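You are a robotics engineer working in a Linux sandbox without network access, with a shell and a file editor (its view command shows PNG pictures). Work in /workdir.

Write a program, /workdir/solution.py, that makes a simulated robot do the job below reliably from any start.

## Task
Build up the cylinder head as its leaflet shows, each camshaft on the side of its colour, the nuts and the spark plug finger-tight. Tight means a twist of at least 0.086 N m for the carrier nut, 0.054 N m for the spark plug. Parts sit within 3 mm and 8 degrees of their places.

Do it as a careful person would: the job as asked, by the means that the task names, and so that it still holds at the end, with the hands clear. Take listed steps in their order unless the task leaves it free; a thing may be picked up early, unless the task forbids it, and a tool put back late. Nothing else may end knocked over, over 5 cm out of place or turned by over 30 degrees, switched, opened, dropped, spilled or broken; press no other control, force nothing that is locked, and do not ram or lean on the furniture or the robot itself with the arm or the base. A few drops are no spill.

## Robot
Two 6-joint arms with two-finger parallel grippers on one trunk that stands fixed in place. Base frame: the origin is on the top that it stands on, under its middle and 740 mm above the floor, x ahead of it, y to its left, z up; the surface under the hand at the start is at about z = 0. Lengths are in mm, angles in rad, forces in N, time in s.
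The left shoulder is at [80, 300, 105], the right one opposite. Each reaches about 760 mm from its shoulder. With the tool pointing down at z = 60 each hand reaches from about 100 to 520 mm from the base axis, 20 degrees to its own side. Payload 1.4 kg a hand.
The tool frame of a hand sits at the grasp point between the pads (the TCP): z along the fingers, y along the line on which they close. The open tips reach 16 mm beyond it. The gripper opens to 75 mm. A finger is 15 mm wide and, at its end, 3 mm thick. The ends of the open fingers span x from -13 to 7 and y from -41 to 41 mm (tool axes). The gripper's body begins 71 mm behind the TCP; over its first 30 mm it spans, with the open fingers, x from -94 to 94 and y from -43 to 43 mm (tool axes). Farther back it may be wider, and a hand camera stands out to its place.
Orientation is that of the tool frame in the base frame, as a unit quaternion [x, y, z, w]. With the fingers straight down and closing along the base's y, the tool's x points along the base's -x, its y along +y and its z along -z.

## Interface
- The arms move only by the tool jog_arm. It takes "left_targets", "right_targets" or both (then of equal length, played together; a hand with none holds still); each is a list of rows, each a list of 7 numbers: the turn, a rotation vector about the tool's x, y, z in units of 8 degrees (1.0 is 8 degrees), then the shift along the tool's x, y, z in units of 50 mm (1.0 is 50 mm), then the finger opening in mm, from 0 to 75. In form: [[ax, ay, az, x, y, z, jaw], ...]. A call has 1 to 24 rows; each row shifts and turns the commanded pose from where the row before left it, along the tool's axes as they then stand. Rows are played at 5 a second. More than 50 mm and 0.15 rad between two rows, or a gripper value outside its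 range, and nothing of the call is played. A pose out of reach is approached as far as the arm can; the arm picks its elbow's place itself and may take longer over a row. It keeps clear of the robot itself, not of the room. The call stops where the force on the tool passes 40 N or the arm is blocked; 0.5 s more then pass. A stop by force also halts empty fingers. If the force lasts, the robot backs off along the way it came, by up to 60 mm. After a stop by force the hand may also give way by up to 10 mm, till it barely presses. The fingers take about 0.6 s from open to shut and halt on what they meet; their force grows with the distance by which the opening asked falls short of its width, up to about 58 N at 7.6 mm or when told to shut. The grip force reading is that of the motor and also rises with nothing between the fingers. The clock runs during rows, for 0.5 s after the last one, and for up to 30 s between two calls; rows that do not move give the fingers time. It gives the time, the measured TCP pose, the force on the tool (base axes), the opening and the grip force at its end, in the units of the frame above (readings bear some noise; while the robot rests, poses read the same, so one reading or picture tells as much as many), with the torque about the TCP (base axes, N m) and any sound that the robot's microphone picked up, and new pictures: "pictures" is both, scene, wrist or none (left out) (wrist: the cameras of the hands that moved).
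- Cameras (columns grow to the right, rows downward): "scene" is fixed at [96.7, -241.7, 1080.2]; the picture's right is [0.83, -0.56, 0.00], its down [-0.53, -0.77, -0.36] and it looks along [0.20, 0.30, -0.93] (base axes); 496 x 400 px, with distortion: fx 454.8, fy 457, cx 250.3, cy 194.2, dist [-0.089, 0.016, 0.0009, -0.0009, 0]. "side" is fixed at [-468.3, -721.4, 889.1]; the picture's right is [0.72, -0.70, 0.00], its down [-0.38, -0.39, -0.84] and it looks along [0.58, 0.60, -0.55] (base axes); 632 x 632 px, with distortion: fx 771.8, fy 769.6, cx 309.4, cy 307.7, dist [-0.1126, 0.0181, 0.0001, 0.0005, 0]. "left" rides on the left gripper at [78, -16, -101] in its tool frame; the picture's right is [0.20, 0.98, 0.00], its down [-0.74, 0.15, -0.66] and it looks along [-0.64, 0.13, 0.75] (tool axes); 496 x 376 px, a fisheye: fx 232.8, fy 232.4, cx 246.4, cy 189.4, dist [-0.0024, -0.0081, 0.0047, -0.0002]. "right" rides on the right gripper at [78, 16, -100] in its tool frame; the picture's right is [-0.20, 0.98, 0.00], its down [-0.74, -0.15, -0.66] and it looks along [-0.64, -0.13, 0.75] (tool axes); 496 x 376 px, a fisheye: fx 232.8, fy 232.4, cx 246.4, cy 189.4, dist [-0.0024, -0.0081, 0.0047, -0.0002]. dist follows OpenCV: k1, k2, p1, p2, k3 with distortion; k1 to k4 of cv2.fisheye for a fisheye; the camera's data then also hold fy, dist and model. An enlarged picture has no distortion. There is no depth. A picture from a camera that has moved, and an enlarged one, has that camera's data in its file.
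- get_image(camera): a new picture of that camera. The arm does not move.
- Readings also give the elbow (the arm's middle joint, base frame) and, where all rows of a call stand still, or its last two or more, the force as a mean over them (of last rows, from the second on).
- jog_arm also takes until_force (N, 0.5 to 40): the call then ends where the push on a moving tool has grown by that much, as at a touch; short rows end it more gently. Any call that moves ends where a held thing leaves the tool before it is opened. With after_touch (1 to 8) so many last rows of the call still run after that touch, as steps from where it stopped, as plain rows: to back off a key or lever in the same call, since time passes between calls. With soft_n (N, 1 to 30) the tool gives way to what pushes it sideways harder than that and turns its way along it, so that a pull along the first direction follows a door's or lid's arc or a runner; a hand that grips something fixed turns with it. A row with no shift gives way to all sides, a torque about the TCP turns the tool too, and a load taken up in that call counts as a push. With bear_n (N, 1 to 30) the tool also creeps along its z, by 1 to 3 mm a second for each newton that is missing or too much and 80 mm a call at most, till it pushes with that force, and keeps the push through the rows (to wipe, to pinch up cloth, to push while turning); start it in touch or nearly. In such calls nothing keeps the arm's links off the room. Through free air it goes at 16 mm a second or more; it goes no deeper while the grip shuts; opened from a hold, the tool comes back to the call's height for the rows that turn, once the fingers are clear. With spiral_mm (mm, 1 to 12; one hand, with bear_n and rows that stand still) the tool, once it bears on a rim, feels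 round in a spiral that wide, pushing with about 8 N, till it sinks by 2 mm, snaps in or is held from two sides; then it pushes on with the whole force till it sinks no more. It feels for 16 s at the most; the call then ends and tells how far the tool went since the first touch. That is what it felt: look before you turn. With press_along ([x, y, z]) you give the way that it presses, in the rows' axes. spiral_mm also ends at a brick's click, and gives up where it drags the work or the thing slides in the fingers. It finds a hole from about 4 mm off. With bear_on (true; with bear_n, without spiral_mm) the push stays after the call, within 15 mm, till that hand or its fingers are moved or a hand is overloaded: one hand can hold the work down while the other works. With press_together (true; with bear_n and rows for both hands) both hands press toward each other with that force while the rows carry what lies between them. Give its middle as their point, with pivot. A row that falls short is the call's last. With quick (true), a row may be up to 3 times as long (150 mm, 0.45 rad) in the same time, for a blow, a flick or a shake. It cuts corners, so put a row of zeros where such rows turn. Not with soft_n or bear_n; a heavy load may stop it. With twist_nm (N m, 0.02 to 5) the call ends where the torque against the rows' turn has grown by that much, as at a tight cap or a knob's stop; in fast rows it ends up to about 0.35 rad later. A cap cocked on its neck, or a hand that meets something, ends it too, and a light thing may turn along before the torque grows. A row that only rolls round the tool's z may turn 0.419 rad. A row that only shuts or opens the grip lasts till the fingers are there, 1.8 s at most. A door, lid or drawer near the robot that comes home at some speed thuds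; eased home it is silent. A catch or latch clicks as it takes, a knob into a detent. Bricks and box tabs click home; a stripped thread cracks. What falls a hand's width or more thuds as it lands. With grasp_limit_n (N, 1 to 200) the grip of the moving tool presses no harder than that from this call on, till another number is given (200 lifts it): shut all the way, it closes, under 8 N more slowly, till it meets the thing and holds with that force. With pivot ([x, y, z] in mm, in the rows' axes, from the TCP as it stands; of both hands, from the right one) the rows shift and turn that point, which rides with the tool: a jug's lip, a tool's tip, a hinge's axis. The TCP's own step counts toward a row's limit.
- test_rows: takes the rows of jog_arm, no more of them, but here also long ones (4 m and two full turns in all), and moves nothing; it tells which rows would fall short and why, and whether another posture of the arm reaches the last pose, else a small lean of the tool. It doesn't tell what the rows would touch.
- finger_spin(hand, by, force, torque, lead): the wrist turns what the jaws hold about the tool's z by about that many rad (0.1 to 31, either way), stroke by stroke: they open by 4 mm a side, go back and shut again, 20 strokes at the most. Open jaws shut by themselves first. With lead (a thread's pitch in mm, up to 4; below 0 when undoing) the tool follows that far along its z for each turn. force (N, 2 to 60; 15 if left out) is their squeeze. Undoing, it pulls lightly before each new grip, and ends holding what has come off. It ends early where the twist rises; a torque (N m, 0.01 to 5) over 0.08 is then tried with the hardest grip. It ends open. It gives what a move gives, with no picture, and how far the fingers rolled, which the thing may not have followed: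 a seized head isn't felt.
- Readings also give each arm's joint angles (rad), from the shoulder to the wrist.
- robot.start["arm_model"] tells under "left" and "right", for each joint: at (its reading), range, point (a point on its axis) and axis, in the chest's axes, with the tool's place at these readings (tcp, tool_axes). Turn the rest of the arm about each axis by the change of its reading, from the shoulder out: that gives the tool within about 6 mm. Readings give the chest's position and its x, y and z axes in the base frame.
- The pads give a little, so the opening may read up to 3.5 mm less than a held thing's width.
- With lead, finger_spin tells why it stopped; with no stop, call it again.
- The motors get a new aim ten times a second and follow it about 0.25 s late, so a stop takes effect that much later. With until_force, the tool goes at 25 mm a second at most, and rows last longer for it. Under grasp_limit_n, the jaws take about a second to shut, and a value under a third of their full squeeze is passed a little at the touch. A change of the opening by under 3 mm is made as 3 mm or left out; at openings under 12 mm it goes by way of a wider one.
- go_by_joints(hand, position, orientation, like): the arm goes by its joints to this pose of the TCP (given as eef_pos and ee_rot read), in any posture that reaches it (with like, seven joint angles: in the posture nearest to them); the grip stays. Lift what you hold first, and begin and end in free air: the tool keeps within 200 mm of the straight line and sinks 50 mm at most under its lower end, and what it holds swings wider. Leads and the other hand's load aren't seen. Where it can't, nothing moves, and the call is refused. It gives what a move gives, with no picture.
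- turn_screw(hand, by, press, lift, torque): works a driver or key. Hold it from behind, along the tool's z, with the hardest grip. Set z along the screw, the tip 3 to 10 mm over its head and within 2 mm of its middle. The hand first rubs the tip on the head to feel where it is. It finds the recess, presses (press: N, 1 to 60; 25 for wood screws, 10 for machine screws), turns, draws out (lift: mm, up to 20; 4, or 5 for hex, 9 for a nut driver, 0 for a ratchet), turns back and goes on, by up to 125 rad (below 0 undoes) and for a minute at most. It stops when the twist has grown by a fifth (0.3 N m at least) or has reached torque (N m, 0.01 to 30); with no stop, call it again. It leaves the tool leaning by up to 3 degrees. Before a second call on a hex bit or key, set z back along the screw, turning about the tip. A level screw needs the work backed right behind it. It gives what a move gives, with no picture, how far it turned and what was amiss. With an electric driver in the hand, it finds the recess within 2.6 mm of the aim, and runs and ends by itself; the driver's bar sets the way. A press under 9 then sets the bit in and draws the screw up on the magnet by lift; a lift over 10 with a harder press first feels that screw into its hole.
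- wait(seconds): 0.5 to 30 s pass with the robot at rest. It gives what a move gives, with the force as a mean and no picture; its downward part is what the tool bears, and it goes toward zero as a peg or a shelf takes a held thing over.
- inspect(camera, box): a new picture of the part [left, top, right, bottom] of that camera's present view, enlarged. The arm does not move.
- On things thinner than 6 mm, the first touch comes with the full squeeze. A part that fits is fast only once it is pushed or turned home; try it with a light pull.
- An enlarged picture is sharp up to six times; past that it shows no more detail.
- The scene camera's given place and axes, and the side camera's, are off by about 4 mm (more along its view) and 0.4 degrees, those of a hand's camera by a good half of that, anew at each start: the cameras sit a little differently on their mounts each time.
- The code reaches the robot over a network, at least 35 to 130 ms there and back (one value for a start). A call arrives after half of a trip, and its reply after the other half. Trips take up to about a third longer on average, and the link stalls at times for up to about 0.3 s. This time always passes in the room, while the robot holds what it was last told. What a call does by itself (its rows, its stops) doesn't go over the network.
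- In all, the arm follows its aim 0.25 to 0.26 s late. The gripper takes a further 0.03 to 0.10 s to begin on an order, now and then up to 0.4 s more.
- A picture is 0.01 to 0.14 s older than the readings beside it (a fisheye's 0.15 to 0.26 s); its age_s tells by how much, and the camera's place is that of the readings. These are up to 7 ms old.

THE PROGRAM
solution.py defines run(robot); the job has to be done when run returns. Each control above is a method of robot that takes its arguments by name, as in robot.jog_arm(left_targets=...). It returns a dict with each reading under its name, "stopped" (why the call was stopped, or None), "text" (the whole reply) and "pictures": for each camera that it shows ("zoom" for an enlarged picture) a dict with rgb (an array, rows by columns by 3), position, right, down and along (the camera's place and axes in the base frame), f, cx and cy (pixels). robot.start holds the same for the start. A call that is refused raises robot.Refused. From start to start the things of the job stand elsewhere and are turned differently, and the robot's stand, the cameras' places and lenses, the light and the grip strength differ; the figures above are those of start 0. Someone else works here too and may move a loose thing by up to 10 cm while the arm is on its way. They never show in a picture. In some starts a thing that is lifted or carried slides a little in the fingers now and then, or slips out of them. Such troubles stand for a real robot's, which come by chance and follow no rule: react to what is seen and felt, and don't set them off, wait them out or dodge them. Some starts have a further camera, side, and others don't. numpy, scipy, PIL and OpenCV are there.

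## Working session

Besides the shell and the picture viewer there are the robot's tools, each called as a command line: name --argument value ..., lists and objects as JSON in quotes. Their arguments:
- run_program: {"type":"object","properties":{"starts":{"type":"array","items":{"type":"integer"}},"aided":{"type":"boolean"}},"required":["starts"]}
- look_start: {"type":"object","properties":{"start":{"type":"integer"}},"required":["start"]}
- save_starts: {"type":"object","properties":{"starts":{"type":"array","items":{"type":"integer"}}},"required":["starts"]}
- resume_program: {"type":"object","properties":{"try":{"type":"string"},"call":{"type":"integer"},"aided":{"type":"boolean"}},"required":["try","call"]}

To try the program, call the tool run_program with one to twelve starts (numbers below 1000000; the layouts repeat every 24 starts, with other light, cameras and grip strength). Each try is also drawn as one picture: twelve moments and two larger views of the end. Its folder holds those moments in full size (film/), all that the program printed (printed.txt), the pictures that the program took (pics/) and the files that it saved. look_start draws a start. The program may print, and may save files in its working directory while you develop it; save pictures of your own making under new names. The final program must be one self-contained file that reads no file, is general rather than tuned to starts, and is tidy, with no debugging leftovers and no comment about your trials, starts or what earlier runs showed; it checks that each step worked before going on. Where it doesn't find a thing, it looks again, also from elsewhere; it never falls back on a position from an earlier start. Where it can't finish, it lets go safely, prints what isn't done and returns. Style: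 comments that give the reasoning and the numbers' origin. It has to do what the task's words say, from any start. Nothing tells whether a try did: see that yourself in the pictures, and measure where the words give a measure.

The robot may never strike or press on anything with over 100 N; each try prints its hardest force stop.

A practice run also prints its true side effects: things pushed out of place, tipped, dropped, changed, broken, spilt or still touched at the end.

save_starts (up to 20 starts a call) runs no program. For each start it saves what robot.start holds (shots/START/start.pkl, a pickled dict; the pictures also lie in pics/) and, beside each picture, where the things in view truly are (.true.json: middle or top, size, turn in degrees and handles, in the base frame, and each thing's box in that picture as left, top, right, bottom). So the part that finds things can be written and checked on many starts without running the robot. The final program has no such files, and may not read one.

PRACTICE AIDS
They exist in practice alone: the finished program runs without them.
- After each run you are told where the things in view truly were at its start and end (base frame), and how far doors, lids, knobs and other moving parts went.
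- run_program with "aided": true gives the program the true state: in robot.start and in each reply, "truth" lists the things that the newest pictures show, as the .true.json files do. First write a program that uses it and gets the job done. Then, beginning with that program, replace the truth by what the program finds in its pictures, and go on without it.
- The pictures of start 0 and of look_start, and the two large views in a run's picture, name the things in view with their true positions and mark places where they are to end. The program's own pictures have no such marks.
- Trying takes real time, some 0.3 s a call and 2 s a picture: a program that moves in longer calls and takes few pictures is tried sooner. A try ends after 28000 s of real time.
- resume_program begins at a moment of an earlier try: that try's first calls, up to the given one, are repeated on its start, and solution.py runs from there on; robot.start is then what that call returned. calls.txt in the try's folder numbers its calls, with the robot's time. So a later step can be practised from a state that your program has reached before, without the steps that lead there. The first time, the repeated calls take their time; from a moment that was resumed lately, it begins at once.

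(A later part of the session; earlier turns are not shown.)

```bash
cd /workdir; cat src/55_kinds.py src/65_world.py src/70_plan.py
```

```text
# ---------------------------------------------------------------------------
# The kinds of parts: how each can lie, how it can be held, how it is seated.
# ---------------------------------------------------------------------------
SPINS = [rot_z(k * 15 * DEG) for k in range(24)]
ANY_SPIN = [(0.0, T) for T in SPINS]
# Far off, the fingers have to lean outward; close to the arm's foot, inward.
PITCHES = (0.1, 0.25, 0.4, 0.55, 0.7, 0.85, -0.1, -0.3, -0.45, -0.6, -0.75)


class Grasp:
    """The tool's pose in a part's frame, the width it closes on, and how much less it is liked.

    One that comes at the part askew turns into the grasp closed, as the jaws square the part to themselves.
    """

    def __init__(self, T, width, cost=0.0, closed=None):
        self.pose, self.width, self.cost, self.closed = T, width, cost, closed or self


def pinch(floor, pitch):
    """A pinch across y, the fingers pitched toward x, their lowest corner at the height floor."""
    return tool_down((0, 0, floor + BLADE_FRONT * abs(math.sin(pitch))), 0, pitch) @ shift(z=-TIP_Z)


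def upright_grasps(floor, width):
    return [Grasp(pinch(floor, pitch), width, 3 * (pitch - 0.2) ** 2) for pitch in PITCHES]


def rolled(degrees, height=9.0):
    """A carrier's turn about its length, which is a bar 18 mm square."""
    return shift(z=height) @ rot_x(degrees * DEG) @ shift(z=-height)


def carrier_grasps():
    """Pinches of the middle, from any face. One that has fallen over is held high, to leave room to topple it.

    Where a carrier lies close beside the head, the hand has to lean away from that.
    """
    grasps = upright_grasps(4.0, 18.0)
    for face in (0, 90, 180, -90):
        for plain in upright_grasps(11.5 if face else 8.0, 18.0):
            square = Grasp(rolled(face) @ plain.pose, 18.0, plain.cost)
            grasps += [square] * bool(face)
            grasps += [Grasp(rolled(face) @ rolled(roll, 13) @ plain.pose, 18.0, plain.cost + 2 + abs(roll) / 5, square)
                       for roll in (15, -15, 25, -25)]
    return grasps


def camshaft_grasps(depth=7.0, pitches=(0.0, 0.2, 0.4), slides=(0.0,)):
    """Pinches of a lobe to a depth past the axis, from any side of it and with the camera toward either end."""
    grasps = []
    # The jaws meet the base circle, or one of them the nose's very end. From its flank they may squeeze it round.
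    plain, flanks = (0, 12, 22, 32, 80, 90, 100, 148, 164, 180), (46, 62, 115, 130)
    for angle in sorted({wrap(side * angle, 360) for angle in plain + flanks for side in SIGNS}):
        roll = angle * DEG
        nose = -LOBE_RISE * math.sin(roll)
        low, high = min(-LOBE_BASE, nose - LOBE_NOSE), max(LOBE_BASE, nose + LOBE_NOSE)
        floor = -depth if high - low < 2 * LOBE_BASE + 0.1 else min(-depth, LOBE_RISE * math.cos(roll) - 3.5)
        for y, slide, side, pitch in itertools.product((VALVE_Y, -VALVE_Y), slides, SIGNS, pitches):
            T = rot_y(roll) @ shift((low + high) / 2, y + slide) @ rot_z(side * np.pi / 2) @ pinch(floor, pitch)
            # The lobe nearer the sprocket is at the centre of mass; held by the other, the shaft tips.
            cost = abs(pitch) + (y < 0) * 5 + (high - low - 2 * LOBE_BASE) / 5 + 6 * (abs(angle) in flanks)
            grasps.append(Grasp(T, high - low, cost + abs(slide) / 4))
    return grasps


class Kind:
    """What all parts of a kind share.

    shape, outline  a fine and a quick model
    least           the share of their edges that a picture must bear out; shiny steel shows fewer
    turns           those that leave a part as it was
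    seatings        the (cost, turn) with which it may sit in its seat
    entry           how far above that seat it first meets the head
    drop            from how far above it may be let go, to slide home by itself
    thread          how far it screws down, and its pitch
    rests, falls    the ways in which it is laid out, and further ones in which it may land
    """

    def __init__(self, name, count, shape, outline, least, middle, grasps=(), turns=(np.eye(4),), seatings=(),
                 entry=0.0, drop=1.8, thread=None):
        self.name, self.count, self.shape, self.outline, self.least = name, count, shape, outline, least
        self.middle, self.radius = np.array(middle, float), norm(shape.corners - middle).max()
        self.grasps, self.turns, self.seatings, self.entry, self.thread = grasps, turns, seatings, entry, thread
        self.drop, self.long = drop, self.radius > 50
        self.rests, self.falls = [], []
        self.last_resorts = []                    # further grasps, for a part that has fallen into a tight spot

    def rest(self, turn=np.eye(4), period=0, raised=0.0, fallen=False):
        """Add a way to lie, which looks the same again after period degrees about the vertical."""
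        corners = apply(turn, self.shape.corners)
        x, y, _ = apply(turn, self.middle)
        (self.falls if fallen else self.rests).append(
            (shift(-x, -y, raised - corners[:, 2].min()) @ turn, period * DEG))
        return self


TAPPET = Kind("tappet", 4, tappet_shape(1.5), tappet_shape(2.5), 0.5, (0, 0, 11), upright_grasps(14.0, 26.0),
              SPINS, ANY_SPIN, 17.5, 6.0).rest()
PLUG = Kind("spark plug", 1, plug_shape(1.5), plug_shape(2.5), 0.42, (0, 0, 36), upright_grasps(47.0, 10.6),
            SPINS, ANY_SPIN, 10.8, thread=(6.0, 1.0)).rest(raised=11.0)
DOWEL = Kind("dowel", 2, dowel_shape(1.0), dowel_shape(1.5), 0.6, (0, 0, 12), upright_grasps(13.5, 10.0),
             SPINS, ANY_SPIN, 11.0, 4.5).rest()
CARRIER = Kind("carrier", 2, carrier_shape(2.0), carrier_shape(4.0), 0.6, (0, 0, 9), carrier_grasps(),
               SPINS[::12], ANY_SPIN[::12], 31.0, 4.5).rest(period=180)
CARRIER.rest(rolled(90), 360, 1.1, fallen=True).rest(rolled(180), 180, fallen=True)
NUT = Kind("nut", 4, nut_shape(1.0), nut_shape(1.5, chamfers=False), 0.5, (0, 0, 5.5), upright_grasps(3.2, 12.8),
           SPINS[::4], ANY_SPIN, 13.0, thread=(8.1, 1.25)).rest(period=60)
# Top-heavy on the flat floor of its saddles, a camshaft rolls a millimetre, or 6 degrees, to one side. So it
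# is laid against the side that it leans to, and midway between the stops of its two collars.
CAMSHAFT_LEAN = shift(-0.3, -0.3) @ rot_y(-2.5 * DEG)
CAMSHAFT = Kind("camshaft", 2, camshaft_shape(2.0), camshaft_shape(4.0, any_roll=True), 0.32, (0, 9, 0),
                camshaft_grasps(), seatings=[(0.0, CAMSHAFT_LEAN)], entry=8.5, drop=2.2)
CAMSHAFT.rest(rot_x(6.6 * DEG), period=360)
CAMSHAFT.last_resorts = camshaft_grasps(4.0, (-0.25, 0.1, 0.35, 0.6, 0.8), (0, -5, 5))
CAMSHAFT_ANY_ROLL = camshaft_shape(2.0, any_roll=True)
RACK = Kind("camshaft rest", 1, rack_shape(3.0), rack_shape(5.0), 0.55, (0, 0, 10)).rest(period=180)
RACK_SLOTS = [turn @ shift(x, 0, 34) for turn in SPINS[::12] for x in (-42, 42)]
STAND = Kind("plug stand", 1, stand_shape(2.0), stand_shape(4.0), 0.55, (0, 0, 12)).rest(period=180)
KINDS = (CAMSHAFT, RACK, CARRIER, STAND, PLUG, TAPPET, NUT, DOWEL)         # the largest first


class Part(Thing):
    def __init__(self, kind, T, merit, colour, fallen):
        super().__init__(kind.shape, T)
        self.kind, self.colour = kind, colour
        self.merit = merit                        # the share of all its edges that were seen as it was found
        self.checked = self.seated = self.tight = False       # checked: measured against its seat
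        self.tries = self.misses = 0              # how often it was gone for, and did not go in
        self.sought = False                       # since it was struck off
        self.origin = None                        # where it was last taken up
        self.askew = fallen or kind is CAMSHAFT   # whether it may lie any way, not just flat on the table

    @property
    def middle(self):
        return apply(self.pose, self.kind.middle)


class World:
    """What is known of the bench: the head, and the parts, loose or seated."""

    def __init__(self, bench, arms):
        self.bench, self.head, self.parts = bench, bench.head, []
        self.trunk = Shape(8.0)                   # the arms' feet, and the mast, which leans back
        self.trunk.prism(np.eye(4), 56, 0, 60)
        self.trunk.prism(rot_y(-11 * DEG), 40, 0, 500)
        for arm in arms:
            self.trunk.prism(shift(*arm.base[:2]), 44, 0, 150)
        # Places where a part may lie, and how likely each is to hold one that has not been seen.
        places = grid(np.arange(-300, 321, 20), np.arange(-360, 321, 20), PLATE_TOP + 1).reshape(-1, 3)
        places = apply(self.head, places[HEAD.distance(places) > 0.5])
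        places = places[bench.free(places, -8) & (self.trunk.distance(places) > 5) & (places[:, 0] > 20)]
        top = apply(self.head, grid(np.arange(-60, 61, 20), np.arange(-60, 61, 20), STUD_TOP + 7)).reshape(-1, 3)
        self.places, self.chances = np.vstack([places, top]), np.r_[np.ones(len(places)), np.zeros(len(top))]
        self.lost = []                            # parts that were struck off, of kinds that are still lacking
        self.failures = []                        # poses of a tool at which a step went wrong

    def space(self, without=None):
        things = [Thing(HEAD, self.head), Thing(self.trunk, np.eye(4))] + [p for p in self.parts if p is not without]
        return Space(things, self.bench.blocks)

    def screens(self, without=None):
        fixed = self.bench.fittings + [(self.trunk, np.eye(4)), (HEAD, self.head)]
        return fixed + [(p.shape, p.pose) for p in self.parts if p is not without]

    def landmark(self, bare):
        """The shape that tells where the head is, and what may hide it.

        The carriers cover most of the head's top, so they count as part of it; but they have half a
        millimetre of play, so for an aim it is taken bare.
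        """
        shape, screens = HEAD, self.bench.fittings + [(self.trunk, np.eye(4))]
        for part in self.parts:
            if part.kind is CARRIER and part.seated and not bare:
                shape = shape.joined(CARRIER.outline, inv(self.head) @ part.pose)
            else:
                screens.append((part.shape, part.pose))
        return shape, screens

    def loose(self, kind, colour=None):
        return [p for p in self.parts if p.kind is kind and colour in (None, p.colour) and not p.seated]

    def lacks(self, kind, colour=None):
        known = [p.colour for p in self.parts if p.kind is kind]
        return len(known) < kind.count and not (kind is CAMSHAFT and colour in known)

    def on_head(self, points):
        local = apply(inv(self.head), points)
        return (np.abs(local[..., :2]).max(axis=-1) < PLATE_HALF) & (local[..., 2] > DECK_TOP)

    def lose(self, part):
        """Strike off a part that is not where it was thought. Pushed or dropped, it has seldom gone far."""
        # The plug is only found by its stand, which may have been moved with it.
        self.parts = [p for p in self.parts if p is not part and not (part.kind is PLUG and p.kind is STAND)]
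        if not self.lost:
            self.chances = 0.05 * (self.places[:, 2] < DECK_TOP)
        near = np.exp(-0.5 * (norm(self.places[:, :2] - part.middle[:2]) / 90) ** 2)
        near *= self.places[:, 2] < part.middle[2] + DECK_TOP
        # A place where it was sought in vain before counts for less each time.
        self.chances = np.maximum(self.chances, near * 0.5 ** sum(norm(p.middle - part.middle) < 40 for p in self.lost))
        self.lost.append(part)

    def fits_in(self, part):
        """Whether a part that was just seen stands clear of all that is known, and so is not one of them."""
        return all((other.seated or other.shape.distance(apply(inv(other.pose), part.middle[None]))[0] > 3)
                   and (other.kind is not part.kind or norm(other.middle - part.middle) > 14) for other in self.parts)

    def guesses(self, view, masked, kind):
        """Lists of poses at which to try for a part in a view, given its masked copies."""
        lost = [p for p in self.lost if p.kind is kind]
        high = any(p.middle[2] > DECK_TOP for p in lost)      # it may have fallen onto the head
        if high:
            yield [lost[0].pose] + [self.head @ seat for other, _, seat in STEPS if other is kind]
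        if kind is PLUG:
            # From above it is just some rings; but it can only stand in one of the stand's bosses.
            # A stand that is partly hidden may have been placed a boss too far.
            yield [stand.pose @ shift(x, 0, 11) for stand in self.loose(STAND) for x in (0, -38, 38, -76, 76)]
            return
        if kind is CAMSHAFT:
            yield [rack.pose @ slot for rack in self.loose(RACK) for slot in RACK_SLOTS]
        rests = kind.rests + kind.falls * bool(lost)
        yield likely_poses(masked[int(kind.long)], kind, rests)
        if kind.long and high:
            yield likely_poses(view.masked(2, self.on_head, WALL_TOP + 12), kind,
                               [(shift(z=WALL_TOP - 8) @ T, period) for T, period in rests])

    def survey(self, views):
        """Add the missing parts that some views show. Large things come first, for they hide small ones."""
        own = [view.screens for view in views]
        masked = {}
        for view, screens in zip(views, own):
            view.screens = screens + self.screens()
            masked[view] = [view.masked(shrink, lambda points: self.bench.free(points, -30)) for shrink in (1, 2)]
            seen = view.inside(view.project(self.places), 20) & view.unhidden(self.places)
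            # At under 1.5 pixels to the millimetre, small parts are more and more often overlooked.
            self.chances[seen] *= np.interp(view.scale(self.places[seen]), (0.5, 1.5), (0.9, 0.15))
        for kind in filter(self.lacks, KINDS):
            found, fallen = [], kind.long and any(p.kind is kind for p in self.lost)
            for view, screens in zip(views, own):
                view.screens = screens + self.screens()
                for guesses in self.guesses(view, masked[view], kind):
                    found += sweep(view, kind, guesses, self.bench, fallen)
            for part in sorted(found, key=lambda p: -p.merit):
                if self.lacks(kind, part.colour) and self.fits_in(part):
                    self.parts.append(part)
                    log(" found", kind.name, part.colour or "", part.middle.round(), part.merit)  # DEV
                elif self.fits_in(part): log(" spare", kind.name, part.colour or "", part.middle.round(), part.merit)  # DEV
            self.rest_camshafts()

    def rest_camshafts(self):
        """From afar a camshaft's height hardly shows; one that seems to lie in the rest's V-blocks does."""
        for part, rack, slot in itertools.product(self.loose(CAMSHAFT), self.loose(RACK), RACK_SLOTS):
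            T = rack.pose @ slot
            if not part.tries and norm((T - part.pose)[:2, 3]) < 25 and T[:3, 1] @ part.pose[:3, 1] > 0.97:
                part.pose = T
< truncated lines 258-265 >
...self.places) < 95
        chosen = near[np.argmax(near @ self.chances)]
        return self.places[chosen], self.chances[chosen]


# ---------------------------------------------------------------------------
# Planning: which hand takes a part, how, and where it puts it. A part that no
# one grasp brings to its seat is set down on the way and taken afresh.
# ---------------------------------------------------------------------------
HOVER = 25.0                                      # how far the hand stays back for its first look
RELAY_COST = 7.0                                  # a plain move from table to seat costs about 4
# Strokes of the wrist on a thread, in steps of SPINS, and what each costs. A nut's flats come
# round every 60 degrees; for the first stroke alone, less will do.
STROKES = {8: 0.0, 4: 3.0}
FIRST_STROKES = {8: 0.0, 4: 1.5, 2: 4.0, 0: 8.0}
TOPPLE = 30.0                                     # a square bar let go so many degrees off a face falls onto it


def overhead(kind, place, T):
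    """How far the tool has to rise from a grasp for its tips to be well over the part."""
    return min(apply(place, kind.shape.corners)[:, 2].max() - apply(T, TIPS)[2] + 7, 34.0)


def over(arm, kind, place, T, back=0.0, spare=0.0):
    """The tool's pose just over a part that it is to take at T; drawn back, that for the first look."""
    return raised(arm, T, overhead(kind, place, T), back, spare)


class Station:
    """One way for a hand to be at a site: its grasp, the part's pose, and the jaws' opening."""

    def __init__(self, cost, site, arm, grasp, place, opening, stroke=0.0):
        self.cost, self.site, self.arm, self.grasp = cost, site, arm, grasp
        self.place, self.opening, self.stroke = place, opening, stroke
        self.vetted = False

    def allowed(self):
        """Whether the robot lets the hand be here, and 5 mm nearer to itself; asked only close to it."""
        arm, T = self.arm, self.place @ self.grasp.pose
        away = min(T[:2, 3], T[:2, 3] - arm.base[:2], key=norm)
        if norm(away) > 260:
            return True
        gate = leant(arm, tool_down(arm.around(arm.azimuth(T[:3, 3]), 260, 120), arm.azimuth(T[:3, 3])))
        high = leant(arm, shift(z=overhead(self.site.kind, self.place, T)) @ T @ shift(z=-HOVER))
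        low, nearer = (arm.joints_for(P, 0.02) for P in (T, shift(*(-5 * unit(away))) @ T))
        if any(q is None for q in (gate, high, low, nearer)):
            return False
        return arm.allowed([*np.linspace(arm.q, gate, 9)[1:], *np.linspace(gate, high, 7)[1:], low, nearer])


class Site:
    """Where a part is taken or put, as the (cost, pose) pairs that it may have there."""

    def __init__(self, world, part, places, taking, rise=20.0, strokes=None):
        self.kind, self.places, self.taking, self.rise, self.strokes = part.kind, places, taking, rise, strokes
        self.space = world.space(part).near(places[0][1][:3, 3])
        self.screens = world.screens(part)
        self.head = apply(world.head, HEAD_MIDDLE) if world.on_head(places[0][1][:3, 3]) else None
        self.failures = [F for F in world.failures if norm((F - places[0][1])[:3, 3]) < 90]
        self.rack = None                          # what the part is laid in, if not the head
        # Reaching down over a part, the fingers want 6 mm a side; at a pinch, or to let go, 3.5 do.
        self.slacks = ((6.0, 0.0), (3.5, 2.0)) if taking and not strokes else ((3.5, 0.0),)       # and their costs
        self._stations = {}

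    def rate(self, arm, grasp, place):
        """The cost and the jaws' opening for one pose of the part; the cost is infinite if it can't be."""
        T = place @ grasp.pose
        if T[2, 2] > -0.42:                       # past 65 degrees the hand's body would meet the table
            return np.inf, 0
        # The head guides a part for some way; elsewhere the hand may soon begin to lean.
        joints = [arm.joints_for(P) for P in (T, shift(z=self.rise if self.head is not None else 10) @ T)]
        if any(q is None for q in joints):
            return np.inf, 0
        poses = [T] + [over(arm, self.kind, place, T, back) for back in (0, HOVER) * self.taking]
        if any(P is None for P in poses):
            return np.inf, 0
        best = np.inf, 0
        for slack, cost in self.slacks:
            solids = hand_solids(arm, grasp.width + 2 * slack)
            room = min(min(self.space.clearance(solids, P), lowest(solids[-3:], P) - 3) for P in poses[::2])
            if room > 0.8 and lowest(solids, T) > 1.5:
                best = min(best, (cost + 5 / room, grasp.width + 2 * slack))
            if best[0] < 2:
                break
        if best[0] == np.inf:
            return best
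        spare = np.minimum(joints - JOINT_LOW, JOINT_HIGH - joints).min()
        # Far out, each joint's error counts for more.
        cost = best[0] + 0.12 / spare + 0.15 * abs(joints[0][5]) + 3 * (1 + T[2, 2]) + (arm.reach(T[:3, 3]) / 450) ** 4
        cost += 4 * angle_between(T[:3, 2], poses[-1][:3, 2])
        cost += 8 * max(0.95 - joints[0][2], 0)    # with the elbow nearly straight, the hand hunts up and down
        # What has failed is not tried in just the same way again.
        cost += sum(1.5 * math.exp(-(norm(step[3:]) / (25 * DEG)) ** 2 - (norm(step[:3]) / 20) ** 2)
                    for step in (to_step(inv(F) @ T) for F in self.failures))
        if self.head is not None:                 # the camera sees little of what is behind it
            cost += max(apply(inv(T), self.head)[0], 0) / 25
        if self.taking:
            marks = apply(place, self.kind.shape.corners[::len(self.kind.shape.corners) // 11 + 1])
            cost += 5 * (1 - unhidden(self.screens, (poses[2] @ arm.mount)[:3, 3], marks, -1.0).mean())
        return cost, best[1]

    def stations(self, arm, grasp):
        """All ways to be here with a grasp, the best first."""
        if (arm, grasp) not in self._stations:
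            rated = [self.rate(arm, grasp, place) for _, place in self.places]
            found = []
            for k, (extra, place) in enumerate(self.places):
                # On a thread the places are the SPINS, and a stroke runs clockwise through them.
                for steps, more in (self.strokes or {0: 0.0}).items():
                    cost = extra + more + np.mean([rated[k - n][0] for n in range(steps + 1)])
                    if cost < np.inf:
                        found.append(Station(cost, self, arm, grasp, place, rated[k][1], steps * 15 * DEG))
            self._stations[arm, grasp] = sorted(found, key=lambda s: s.cost)
        return self._stations[arm, grasp]

    def cost(self, arm, grasp):
        stations = self.stations(arm, grasp)
        return stations[0].cost if stations else np.inf


def cheapest(choices):
    """The least total of some (other costs, site, arm, grasp), and that choice; rates no more than it must."""
    best = np.inf, None
    for choice in sorted(choices, key=lambda c: c[0]):
        other, site, arm, grasp = choice
        if other >= best[0]:
            break
        if other + site.cost(arm, grasp) < best[0]:
            best = other + site.cost(arm, grasp), choice
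    return best


def best_station(choices):
    """The best station of some choices that the robot allows; None if there is none."""
    while (best := cheapest(choices))[1]:
        total, (_, site, arm, grasp) = best
        station = site.stations(arm, grasp)[0]
        if station.vetted or station.allowed():
            station.vetted, station.total = True, total
            return station
        site.stations(arm, grasp).pop(0)
    return None


class Plan:
    """The ways to bring a part to a seat."""

    def __init__(self, world, arms, part, seat):
        self.world, self.arms, self.part, self.kind = world, arms, part, part.kind
        self.seat = seat
        # The hand's way ends where the thread begins; a plain part falls the last 1.5 mm by itself.
        self.end = self.kind.thread[0] if self.kind.thread else 1.5
        self.goal = Site(world, part, [(cost, seat @ shift(z=self.end) @ turn) for cost, turn in self.kind.seatings],
                         False, self.kind.entry + 6 - self.end, self.kind.thread and FIRST_STROKES)
        self._relays = {}

    @staticmethod
    def arm_cost(arm):
        """The left arm has the head before it; the right one has to be brought out, and calibrated once."""
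        return 0.0 if arm.name == "left" else 1.5 if arm.calibrated else 3.0

    @cached_property
    def last_grasps(self):
        """The (cost, arm, grasp) with which the part can be put into its seat."""
        grasps = [(grasp.cost + self.arm_cost(arm) + self.goal.cost(arm, grasp.closed), arm, grasp)
                  for arm in self.arms for grasp in self.kind.grasps]
        return [choice for choice in grasps if choice[0] < np.inf]

    def relay(self, places, extra=0.0, otherwise=np.inf, rack=None, put=None):
        """A site to set the part down at, and the cost from there on. put are its poses as it is let go, if others."""
        again = Site(self.world, self.part, [(0.0, T) for T in places], True)
        onward = cheapest([(cost, again, arm, grasp) for cost, arm, grasp in self.last_grasps])[0]
        site = Site(self.world, self.part, [(0.0, T) for T in put or places], False)
        site.rack = rack
        return RELAY_COST + extra + min(onward, otherwise), site

    @cached_property
    def rack_relays(self):
        """A camshaft does not roll away in its rest, and there the hand has room to tilt and turn it upright.

        One that is still rolled too far for the last grasp is set down there again.
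        """
        space, relays = self.world.space(self.part), []
        for rack in self.world.loose(RACK) * (self.kind is CAMSHAFT):
            for slot in RACK_SLOTS:
                if space.clearance(self.kind.shape.solids, shift(z=8) @ rack.pose @ slot) > 2:
                    relays += [self.relay([rack.pose @ slot @ rot_y(k * 12 * DEG)], 0.0, 15 + 1.5 * abs(k), rack)
                               for k in range(-14, 16)]
        return relays

    def table_relays(self, first, topples):
        """Free spots on the table that both the first arm and the left one reach well.

        A carrier that has fallen over is stood on one edge there, to topple a quarter turn nearer upright.
        """
        kind, world, left = self.kind, self.world, self.arms[0]
        rest = kind.rests[0][0]
        if kind is CAMSHAFT:                      # on the table it keeps the roll that it has, at best
            rest = rest @ rot_y(camshaft_roll(self.part.pose))
            rest = shift(z=-apply(rest, kind.shape.corners)[:, 2].min()) @ rest
        space, spots, relays = world.space(self.part), [], []
        for spot in sorted(world.places[world.bench.free(world.places, 45)] * (1, 1, 0),
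                           key=lambda p: (first.reach(p) - 290) ** 2 + (left.reach(p) - 290) ** 2):
            if (len(spots) < 5 and all(norm(spot - other) > 55 for other in spots) and norm(spot) > 190
                    and min(arm.reach(spot) for arm in self.arms) > 190
                    and norm(space.cloud[:, :2] - spot[:2]).min() > 42):
                spots.append(spot)
        for spot, spin in itertools.product(spots, SPINS[::2] if kind.long else SPINS[:1]):
            T = shift(*spot) @ spin @ rest
            if space.clearance(kind.shape.solids, T) > 14 and world.bench.free(apply(T, kind.shape.corners)).all():
                places = [T @ turn for turn in (kind.turns if kind.long else SPINS)]
                if kind is CAMSHAFT:
                    relays.append(self.relay(places, 25.0, 40.0 if first is not left else np.inf))
                else:
                    # On its edge its middle is 3 mm higher; the last of the way down is felt.
                    roll = 90 * (topples - 1) + TOPPLE
                    tipped = [shift(z=10) @ P @ rolled(side * roll) for P in places for side in SIGNS]
                    relays.append(self.relay(places, put=topples and tipped))
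        return relays

    def onward(self, arm, grasp):
        """The choices of where to set the part down on the way."""
        toward = grasp.closed.pose[:3, 2]
        topples = round(abs(math.atan2(toward[1], -toward[2])) / (90 * DEG)) if self.kind is CARRIER else 0
        if (arm, topples) not in self._relays:    # the plug does not stand by itself
            self._relays[arm, topples] = [] if self.kind is PLUG else self.rack_relays + self.table_relays(arm, topples)
        return [(cost, site, arm, grasp.closed) for cost, site in self._relays[arm, topples] if cost < np.inf]

    def delivery(self, arm, grasp, direct=True):
        """Where to put the part once it is held."""
        station = best_station([(0.0, self.goal, arm, grasp)]) if direct else None
        if station is None or station.cost > RELAY_COST + 5:
            station = best_station(self.onward(arm, grasp) + [(0.0 if direct else 100.0, self.goal, arm, grasp)])
        if station is None:
            raise Trouble(f"there is nowhere to put the {self.kind.name} as it is held")
        return station

    def taking(self):
        """How to take the part from where it lies; None if no hand can."""
        kind, part = self.kind, self.part
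        rise = kind.entry + 5 if self.world.on_head(part.middle) else 20.0
        site = Site(self.world, part, [(0.0, part.pose @ turn) for turn in kind.turns], True, rise)
        for grasps in (kind.grasps, kind.last_resorts):
            takes = [(grasp.cost + self.arm_cost(arm), arm, grasp) for arm in self.arms for grasp in grasps
                     if site.stations(arm, grasp)]
            if grasps is kind.last_resorts:       # it is enough to get the part out; they are too many to follow up
                takes = sorted(takes, key=lambda take: take[0] + site.cost(*take[1:]))[:20]
            choices = [(cost + self.goal.cost(arm, grasp.closed), site, arm, grasp) for cost, arm, grasp in takes]
            station = best_station(choices)
            if station is None or station.total > RELAY_COST + 8:
                choices += [(cost + cheapest(self.onward(arm, grasp))[0], site, arm, grasp)
                            for cost, arm, grasp in takes]
                station = best_station(choices)
            if station:
                return station
            site.slacks += ((2.2, 6.0),)
        return None

    def screwing(self):
        """How to hold the part, which is on its thread, to turn it home."""
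        site = Site(self.world, self.part, [(0.0, self.seat @ spin) for spin in SPINS], True, 20.0, STROKES)
        station = best_station([(grasp.cost + self.arm_cost(arm), site, arm, grasp)
                                for arm in self.arms for grasp in self.kind.grasps])
        if station is None:
            raise Trouble(f"no hand can turn the {self.kind.name}")
        return station
```

```bash
cd /workdir; sed -n 1,330p src/80_job.py
```

```text
# ---------------------------------------------------------------------------
# The job.
# ---------------------------------------------------------------------------
# The leaflet's steps in their order: kind, colour, and the seat in the head's frame.
STEPS = ([(TAPPET, None, shift(a * VALVE_X, b * VALVE_Y, 62.0)) for a in (1, -1) for b in SIGNS]
         + [(PLUG, None, shift(z=62.2))]
         + [(DOWEL, None, shift(0, b * WALL_Y, 87.0)) for b in SIGNS]
         + [(CAMSHAFT, "blue", shift(VALVE_X, 0, WALL_TOP)), (CAMSHAFT, "red", shift(-VALVE_X, 0, WALL_TOP))]
         + [(CARRIER, None, shift(0, b * WALL_Y, WALL_TOP)) for b in SIGNS]
         + [(NUT, None, shift(a * STUD_X, b * WALL_Y, 116.0)) for a, b in ((1, -1), (-1, 1), (1, 1), (-1, -1))])
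TUCKED = np.array([0, -0.2, 1.3, 1.45, 0, 0])     # the hand is 300 mm up, over everything on the bench
PARKED = np.array([2.1, 0.2, 1.2, 1.3, 0, 0])     # the left arm, behind the bench and out of the cameras' way
# A thread counts as tight once it takes this much more twist (N m) than it did running free: over
# both 0.086 and 0.054, and under the 0.2 at which the fingers slip on the plug's insulator.
TIGHT_TWIST = 0.12
FREE_TWIST = 0.08                                 # what the wrist's own friction reads as
TRIES = 30


class Job:
    def __init__(self, robot):
        self.robot = robot
        self.arms = [Arm(robot, name) for name in ("left", "right")]
        self.arm = None                           # the one that is out; the other one is parked
        self.eye, self.world = None, None
        self.done, self.attempt = [], None        # the steps, and the tool's pose for the move in hand
        self.trouble = None                       # what last went wrong

    # -- getting about -----------------------------------------------------------------------
    def swing(self, arm, outward):
        """Between the parking place and the tucked pose, high over the bench."""
        side = np.array([1 if arm.name == "left" else -1, 1, 1, 1, 1, 1])
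        aside = side * np.r_[1.7, TUCKED[1:]]
        marks = [aside, TUCKED] if outward else [np.r_[arm.q[0], TUCKED[1:]], aside, side * PARKED]
        arm.follow(joint_lines(arm, [arm.q] + marks, 38.0))

    def park(self):
        arm = self.arm
        if arm:
            arm.bias = np.eye(4)
            arm.follow(route(arm, np.r_[arm.q[0], TUCKED[1:]], self.world.space()))
            self.swing(arm, False)
            self.arm = None

    def use(self, arm):
        if arm is not self.arm:
            self.park()
            self.arm = arm
            self.swing(arm, True)
        if not arm.calibrated:
            self.calibrate()

    def go(self, T):
        arm = self.arm
        arm.bias = np.eye(4)
        q = leant(arm, T)
        if q is None:
            raise Trouble(f"the {arm.name} arm does not reach so far")
        arm.follow(route(arm, q, self.world.space()))

    def rise(self, by, learn=0):
        """Up and away, as far as the arm can."""
        arm = self.arm
        if abs(apply(arm.pose, TIPS)[2] + by / 2 - arm.base[2]) < 30 and (arm.part or abs(arm.pose[2, 1]) < 0.07):
            return arm.heave(by)
        for height in np.arange(by, 0, -4.0):
            goal = raised(arm, arm.pose, height, empty=not arm.part)
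            if goal is not None and arm.line(goal):
                return arm.move(goal, 8.0, learn)

    # -- getting to know the place -----------------------------------------------------------
    def begin(self):
        for arm in self.arms:
            # A hand may start right beside the head, so it first goes straight up.
            start = arm.pose
            arm.follow([q for z in range(15, 130, 15) if (q := lifted(arm, start, z)) is not None] or [arm.q])
            arm.anchor()
            self.swing(arm, False)
        fixed = [FixedCamera(self.robot, name) for name in ("scene", "side") if name in self.robot.start["pictures"]]
        for eye in fixed + self.arms + fixed:
            if eye in self.arms:
                self.swing(eye, True)
            head = spot_head(eye)
            if eye in self.arms:
                self.swing(eye, False)
            if head is not None:
                break
        else:
            raise Impasse("no camera shows the cylinder head")
        self.eye = eye if eye in fixed else fixed[0]
        self.world = World(Bench(head, spot_leaflet(self.eye, head)), self.arms)
        self.overview()
        # The bare head shows its edges best, so the right arm is calibrated now if it may be wanted.
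        for arm in self.arms[::-1]:
            if arm.reach(head[:3, 3]) < 600:
                self.persist(lambda: self.use(arm) or True, 1)
        self.find(lambda: not any(map(self.world.lacks, KINDS)), 12)

    def calibrate(self):
        """Look at the head from poses that differ in the wrist's roll and pitch, and in the arm's reach."""
        arm, world, head = self.arm, self.world, self.world.head
        azimuth, reach = arm.azimuth(head[:3, 3]), arm.reach(head[:3, 3])
        sightings, mounted = [], False
        for other in self.arms:                   # the fixed camera's error is the same for both
            if other.calibrated:
                arm.foot = arm.base + (other.foot - other.base) * (1, 1, 0)
        # Two spare poses stand in for views that fail.
        for roll, lean, back, z in ((0, 0.15, 60, 168), (1.2, 0.15, 0, 168), (-1.0, 0.15, 50, 168), (0, 0.6, 130, 135),
                                    (0, -0.1, -10, 200), (0.5, 0.3, 90, 180), (-0.5, 0.3, 90, 180)):
            if len(sightings) == 5:
                break
            try:
                self.go(tool_down(arm.around(azimuth, np.clip(reach - back, 190, 450), z), azimuth + roll, lean))
                mounted = mounted or find_mount(arm)
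                view = arm.look(apply(head, HEAD_MIDDLE), 105 if sightings else 125)
            except Trouble:
                log(" cal failed", __import__("sys").exc_info()[1].args[0])  # DEV
                continue
            view.screens += world.landmark(bare=True)[1]
            support, seen = sight_head(view, arm.pose, head, len(sightings))
            show(view, [(HEAD, seen)], f"cal {support:.2f}")  # DEV
            log(" cal", arm.name, mounted, support, to_step(inv(head) @ seen) * [1, 1, 1, 57, 57, 57])  # DEV
            if support > 0.7:
                sightings.append((arm.sagged(arm.q), inv(view.camera) @ seen))
                solve_offsets(arm, sightings, head)
        if len(sightings) < 3:
            raise Trouble(f"the {arm.name} hand's camera does not make out the head")
        arm.calibrated = True
        log(" offsets", arm.offsets * 1e3, "foot", arm.foot - arm.base)  # DEV

    def overview(self):
        """Survey the bench with the fixed camera, the arms out of its way."""
        self.park()
        views = [self.eye.look(middle, 150) for middle in tiles(self.eye, self.world.places[::2], 150)]
        for view in filter(None, views):
            view.screens = [arm.limbs() for arm in self.arms]
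        self.world.survey(list(filter(None, views)))

    def vantages(self, places, chances):
        """Poses from which a hand's camera sees some places, as (worth, arm, joints), the best first."""
        found, space, screens = [], self.world.space(), self.world.screens()
        for arm, out, aside, roll in itertools.product(self.arms, (230, 320, 410, 500), (-0.3, 0, 0.3),
                                                       (0, -0.8, 0.8, -1.5, 1.5)):
            azimuth = arm.azimuth(places.mean(axis=0)) + aside
            q = leant(arm, tool_down(arm.around(azimuth, out, 160), azimuth + roll, 0.1))
            if q is None or abs(out - arm.reach(places.mean(axis=0))) > 300:
                continue
            T = arm.pose_at(q)
            camera = T @ arm.mount
            seen = in_sight(self.robot, arm.name, camera, places, 25)
            if seen.any() and space.clearance(hand_solids(arm, 75), T) > 18:
                seen &= unhidden(screens + [(hand_shape(round(arm.gap)), T)], camera[:3, 3], places, 6.0)
                worth = chances[seen] @ np.minimum(300 / norm(places[seen] - camera[:3, 3]), 1)
                found.append((worth * (1 - 0.03 * abs(roll)) * (1 if arm is self.arms[0] else 0.5), arm, q))
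        return sorted(found, key=lambda f: -f[0])

    def find(self, found, looks):
        """Look about until something is found: where it most likely is, and each time from elsewhere."""
        used = []
        for count in range(looks):
            if found():
                break
            if count % 12 == 6 and self.done:
                self.overview()
                continue
            places, chances = self.world.likeliest()
            for _, arm, q in [v for v in self.vantages(places, chances)
                              if all(np.abs(v[2] - other).max() > 0.2 for other in used)][:3]:
                used.append(q)
                try:
                    self.use(arm)
                    self.go(arm.pose_at(q))
                    # A long thing is often cut off by the border of the closer picture.
                    wide = any(self.world.lacks(kind) for kind in KINDS if kind.long)
                    views = [arm.look(places.mean(axis=0), radius) for radius in (115, 200)[:1 + wide]]
                except Trouble:
                    continue
                log(" look", arm.name, places.mean(axis=0).round(), chances.sum())  # DEV
                known = list(self.world.parts)
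                self.world.survey(views)
                # From afar, any long edge may pass for a part that lies askew.
                for part in [p for p in self.world.parts if p not in known and p.kind.long and self.world.lost]:
                    with suppress(Trouble):
                        self.pinpoint(part, 14)
                show(views[-1], [(p.kind.outline, p.pose) for p in self.world.parts], "find")  # DEV
                break
            self.world.discount(places)
        return found()

    # -- close looks -------------------------------------------------------------------------
    def register(self, point=None, radius=105, bare=False):
        """Look at the head, and take it that the hand is off by as much as the head seems to be.

        Without a point it looks at all of the head that is in view, and allows for a larger error.
        """
        arm, head, wide = self.arm, self.world.head, point is None
        shape, screens = self.world.landmark(bare)
        if wide:
            points = apply(head, HEAD.points)
            points = points[in_sight(self.robot, arm.name, arm.camera, points, 20)]
            if len(points) < 50:
                raise Trouble("the head is not in view")
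            point = points.mean(axis=0)
        view = arm.look(point, radius)
        view.screens += screens
        if wide:
            support, seen = search(view, shape, [head], 6,
                                   lambda T: doubt(T, [3, 3, 3, 0.01, 0.01, 0.01], shift(*point)),
                                   apply(inv(head), point), False, 2)[0]
        else:
            seen = fit(view, shape, head, doubt(head, [1, 1, 1, 0.003, 0.003, 0.003], arm.pose), NARROWING[1:])
            support = view.support(shape, seen)[0]
        show(view, [(shape, seen)], f"head {support:.2f}")  # DEV
        log("   head", support, view.support(shape, seen)[1], apply(head @ inv(seen), point) - point)  # DEV
        if support > 0.55:
            arm.bias = head @ inv(seen) @ arm.bias
        elif wide:
            raise Trouble("the head is not made out")
        else:
            self.register()

    def examine(self, part, reach, seat=None):
        """Measure where a part is. Tells whether it was made out."""
        arm, kind, before = self.arm, part.kind, part.pose
        view = arm.look(part.middle, kind.radius + reach + 5)
        view.screens += self.world.screens(part)
        on_head = self.world.on_head(part.middle)
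        support, seen = locate(view, kind, before, reach, part.askew, on_head)
        show(view, [(kind.shape, seen), (kind.shape, before)][:1], f"part {support:.2f}", kind.name, before)  # DEV
        log("   part", support, apply(seen, kind.middle) - part.middle, to_step(inv(before) @ seen)[3:] / DEG, true(kind, seen))  # DEV
        if support < kind.least:
            return False
        part.pose = seen
        if kind is CAMSHAFT:
            return True
        if seat is not None:
            # A picture hardly tells how far off a part is, but it is on the seat's axis.
            eye = view.camera[:3, 3]
            ray = part.middle - eye
            slide = ray * (ray[:2] @ (seat[:2, 3] - eye[:2]) / (ray[:2] @ ray[:2]) - 1)
            if norm(slide) < 7:
                part.pose = shift(*slide) @ part.pose
        elif not (on_head or part.askew and (abs(seen[2, 0]) > 2.5 * DEG or part.middle[2] > 16)):
            # It stands at a known height; what seems otherwise is the arm's error.
            fix = shift(z=(kind.middle if part.askew else apply(before, kind.middle))[2] - part.middle[2])
            arm.bias, part.pose = fix @ arm.bias, fix @ part.pose
        return True

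    def miss(self, part):
        self.world.lose(part)
        raise Trouble(f"the {part.kind.name} is not where it was")

    def pinpoint(self, part, reach):
        """Measure a part that is to be handled. One that is not there is struck off."""
        if not self.examine(part, reach):
            self.miss(part)

    def confirm(self, part, seat, there=True):
        """Measure how a part lies on the head; if that is unclear, from two other sides too."""
        arm = self.arm
        for turn in (0, 0.9, -0.9):
            with suppress(Trouble):
                if turn or not there:
                    self.go(tool_down((*part.middle[:2], 172), arm.azimuth(part.middle) + turn, 0.15))
                    self.register()
                self.register(part.middle, 75)
                if self.examine(part, 5, seat):
                    part.checked = True
                    log("  confirm", part.kind.name, offset(part, seat)[0], offset(part, seat)[1] / DEG)  # DEV
                    return
        self.miss(part)

    def check_hold(self, fresh=False):
        """Make sure that the part is in the fingers, and measure how; it may have slid."""
        arm = self.arm
        if arm.gap >= 4:
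            support, hold, as_was = locate_held(arm)
            log("   held", support, as_was, arm.gap, to_step(shift(z=-10) @ hold @ inv(arm.hold) @ shift(z=10)) * [1, 1, 1, 57, 57, 57], true(arm.part.kind, arm.pose @ hold))  # DEV
            # The first measure, against the plain table, is the better one unless it clearly fails.
            if support > arm.part.kind.least and (fresh or support > as_was + 0.1):
                arm.hold = hold
        if arm.gap < 4:
            raise Trouble(f"the {arm.part.kind.name} has slipped out")

    # -- handling ----------------------------------------------------------------------------
    def approach(self, part, grasp, within):
        """Bring the open fingers to just over a part."""
        arm = self.arm
        above = over(arm, part.kind, part.pose, part.pose @ grasp.pose, spare=8 * DEG)
        if above is None:
            raise Trouble(f"the {part.kind.name} is just out of reach")
        if norm(arm.error(above, TIPS)[:3]) > 10:
            arm.move(above)
        arm.settle(above, TIPS, within, 4.0, 1.5 * DEG, 2.5 * DEG, clear=True)

    def fetch(self, part, seat):
        """Take a part, unless a close look first shows that it has to be planned again."""
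        station = Plan(self.world, self.arms, part, seat).taking()
        if station is None:
            # The others go first, which may clear the way. Then it is sought afresh, for it may not be what it seemed.
            stuck(part, seat, None)  # DEV
            part.tries += 3
            if part.tries > 7:
                self.world.lose(part)
            raise Trouble(f"no hand can take the {part.kind.name} where it lies")
        arm, kind, grasp = station.arm, part.kind, station.grasp
        log(" fetch", kind.name, part.middle.round(), arm.name, "grasp", (kind.grasps + kind.last_resorts).index(grasp), station.cost, station.total)  # DEV
        if not arm.calibrated:
            return self.use(arm)
        self.use(arm)
        part.pose, arm.jaw = station.place, station.opening
        self.attempt = T = part.pose @ grasp.pose
        self.go(over(arm, kind, part.pose, T, HOVER))
        if self.world.on_head(part.middle):
            self.register()
        # The second look, from just over the part, leaves little room for the arm's errors.
        for reach, most_shift, most_turn, within in ((14, 7, 6 * DEG, 1.5), (4, 12, 35 * DEG, 1.2)):
            self.pinpoint(part, reach)
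            change, T = to_step(inv(T) @ part.pose @ grasp.pose), part.pose @ grasp.pose
            if norm(change[:3]) > most_shift or norm(change[3:]) > most_turn:
                return
            self.approach(part, grasp, within)
        arm.move(shift(z=1) @ T, 6.0, 0)
        # Friction alone leaves the hand up to 6 mm high.
        if arm.error(T, TIPS)[2] > -9:
            arm.settle(T, TIPS, 1.2, 0.9, 1.5 * DEG, 2.5 * DEG, 7)
        if arm.error(T, TIPS)[2] < -3:
            raise Trouble(f"the fingers landed on something by the {kind.name}")
```

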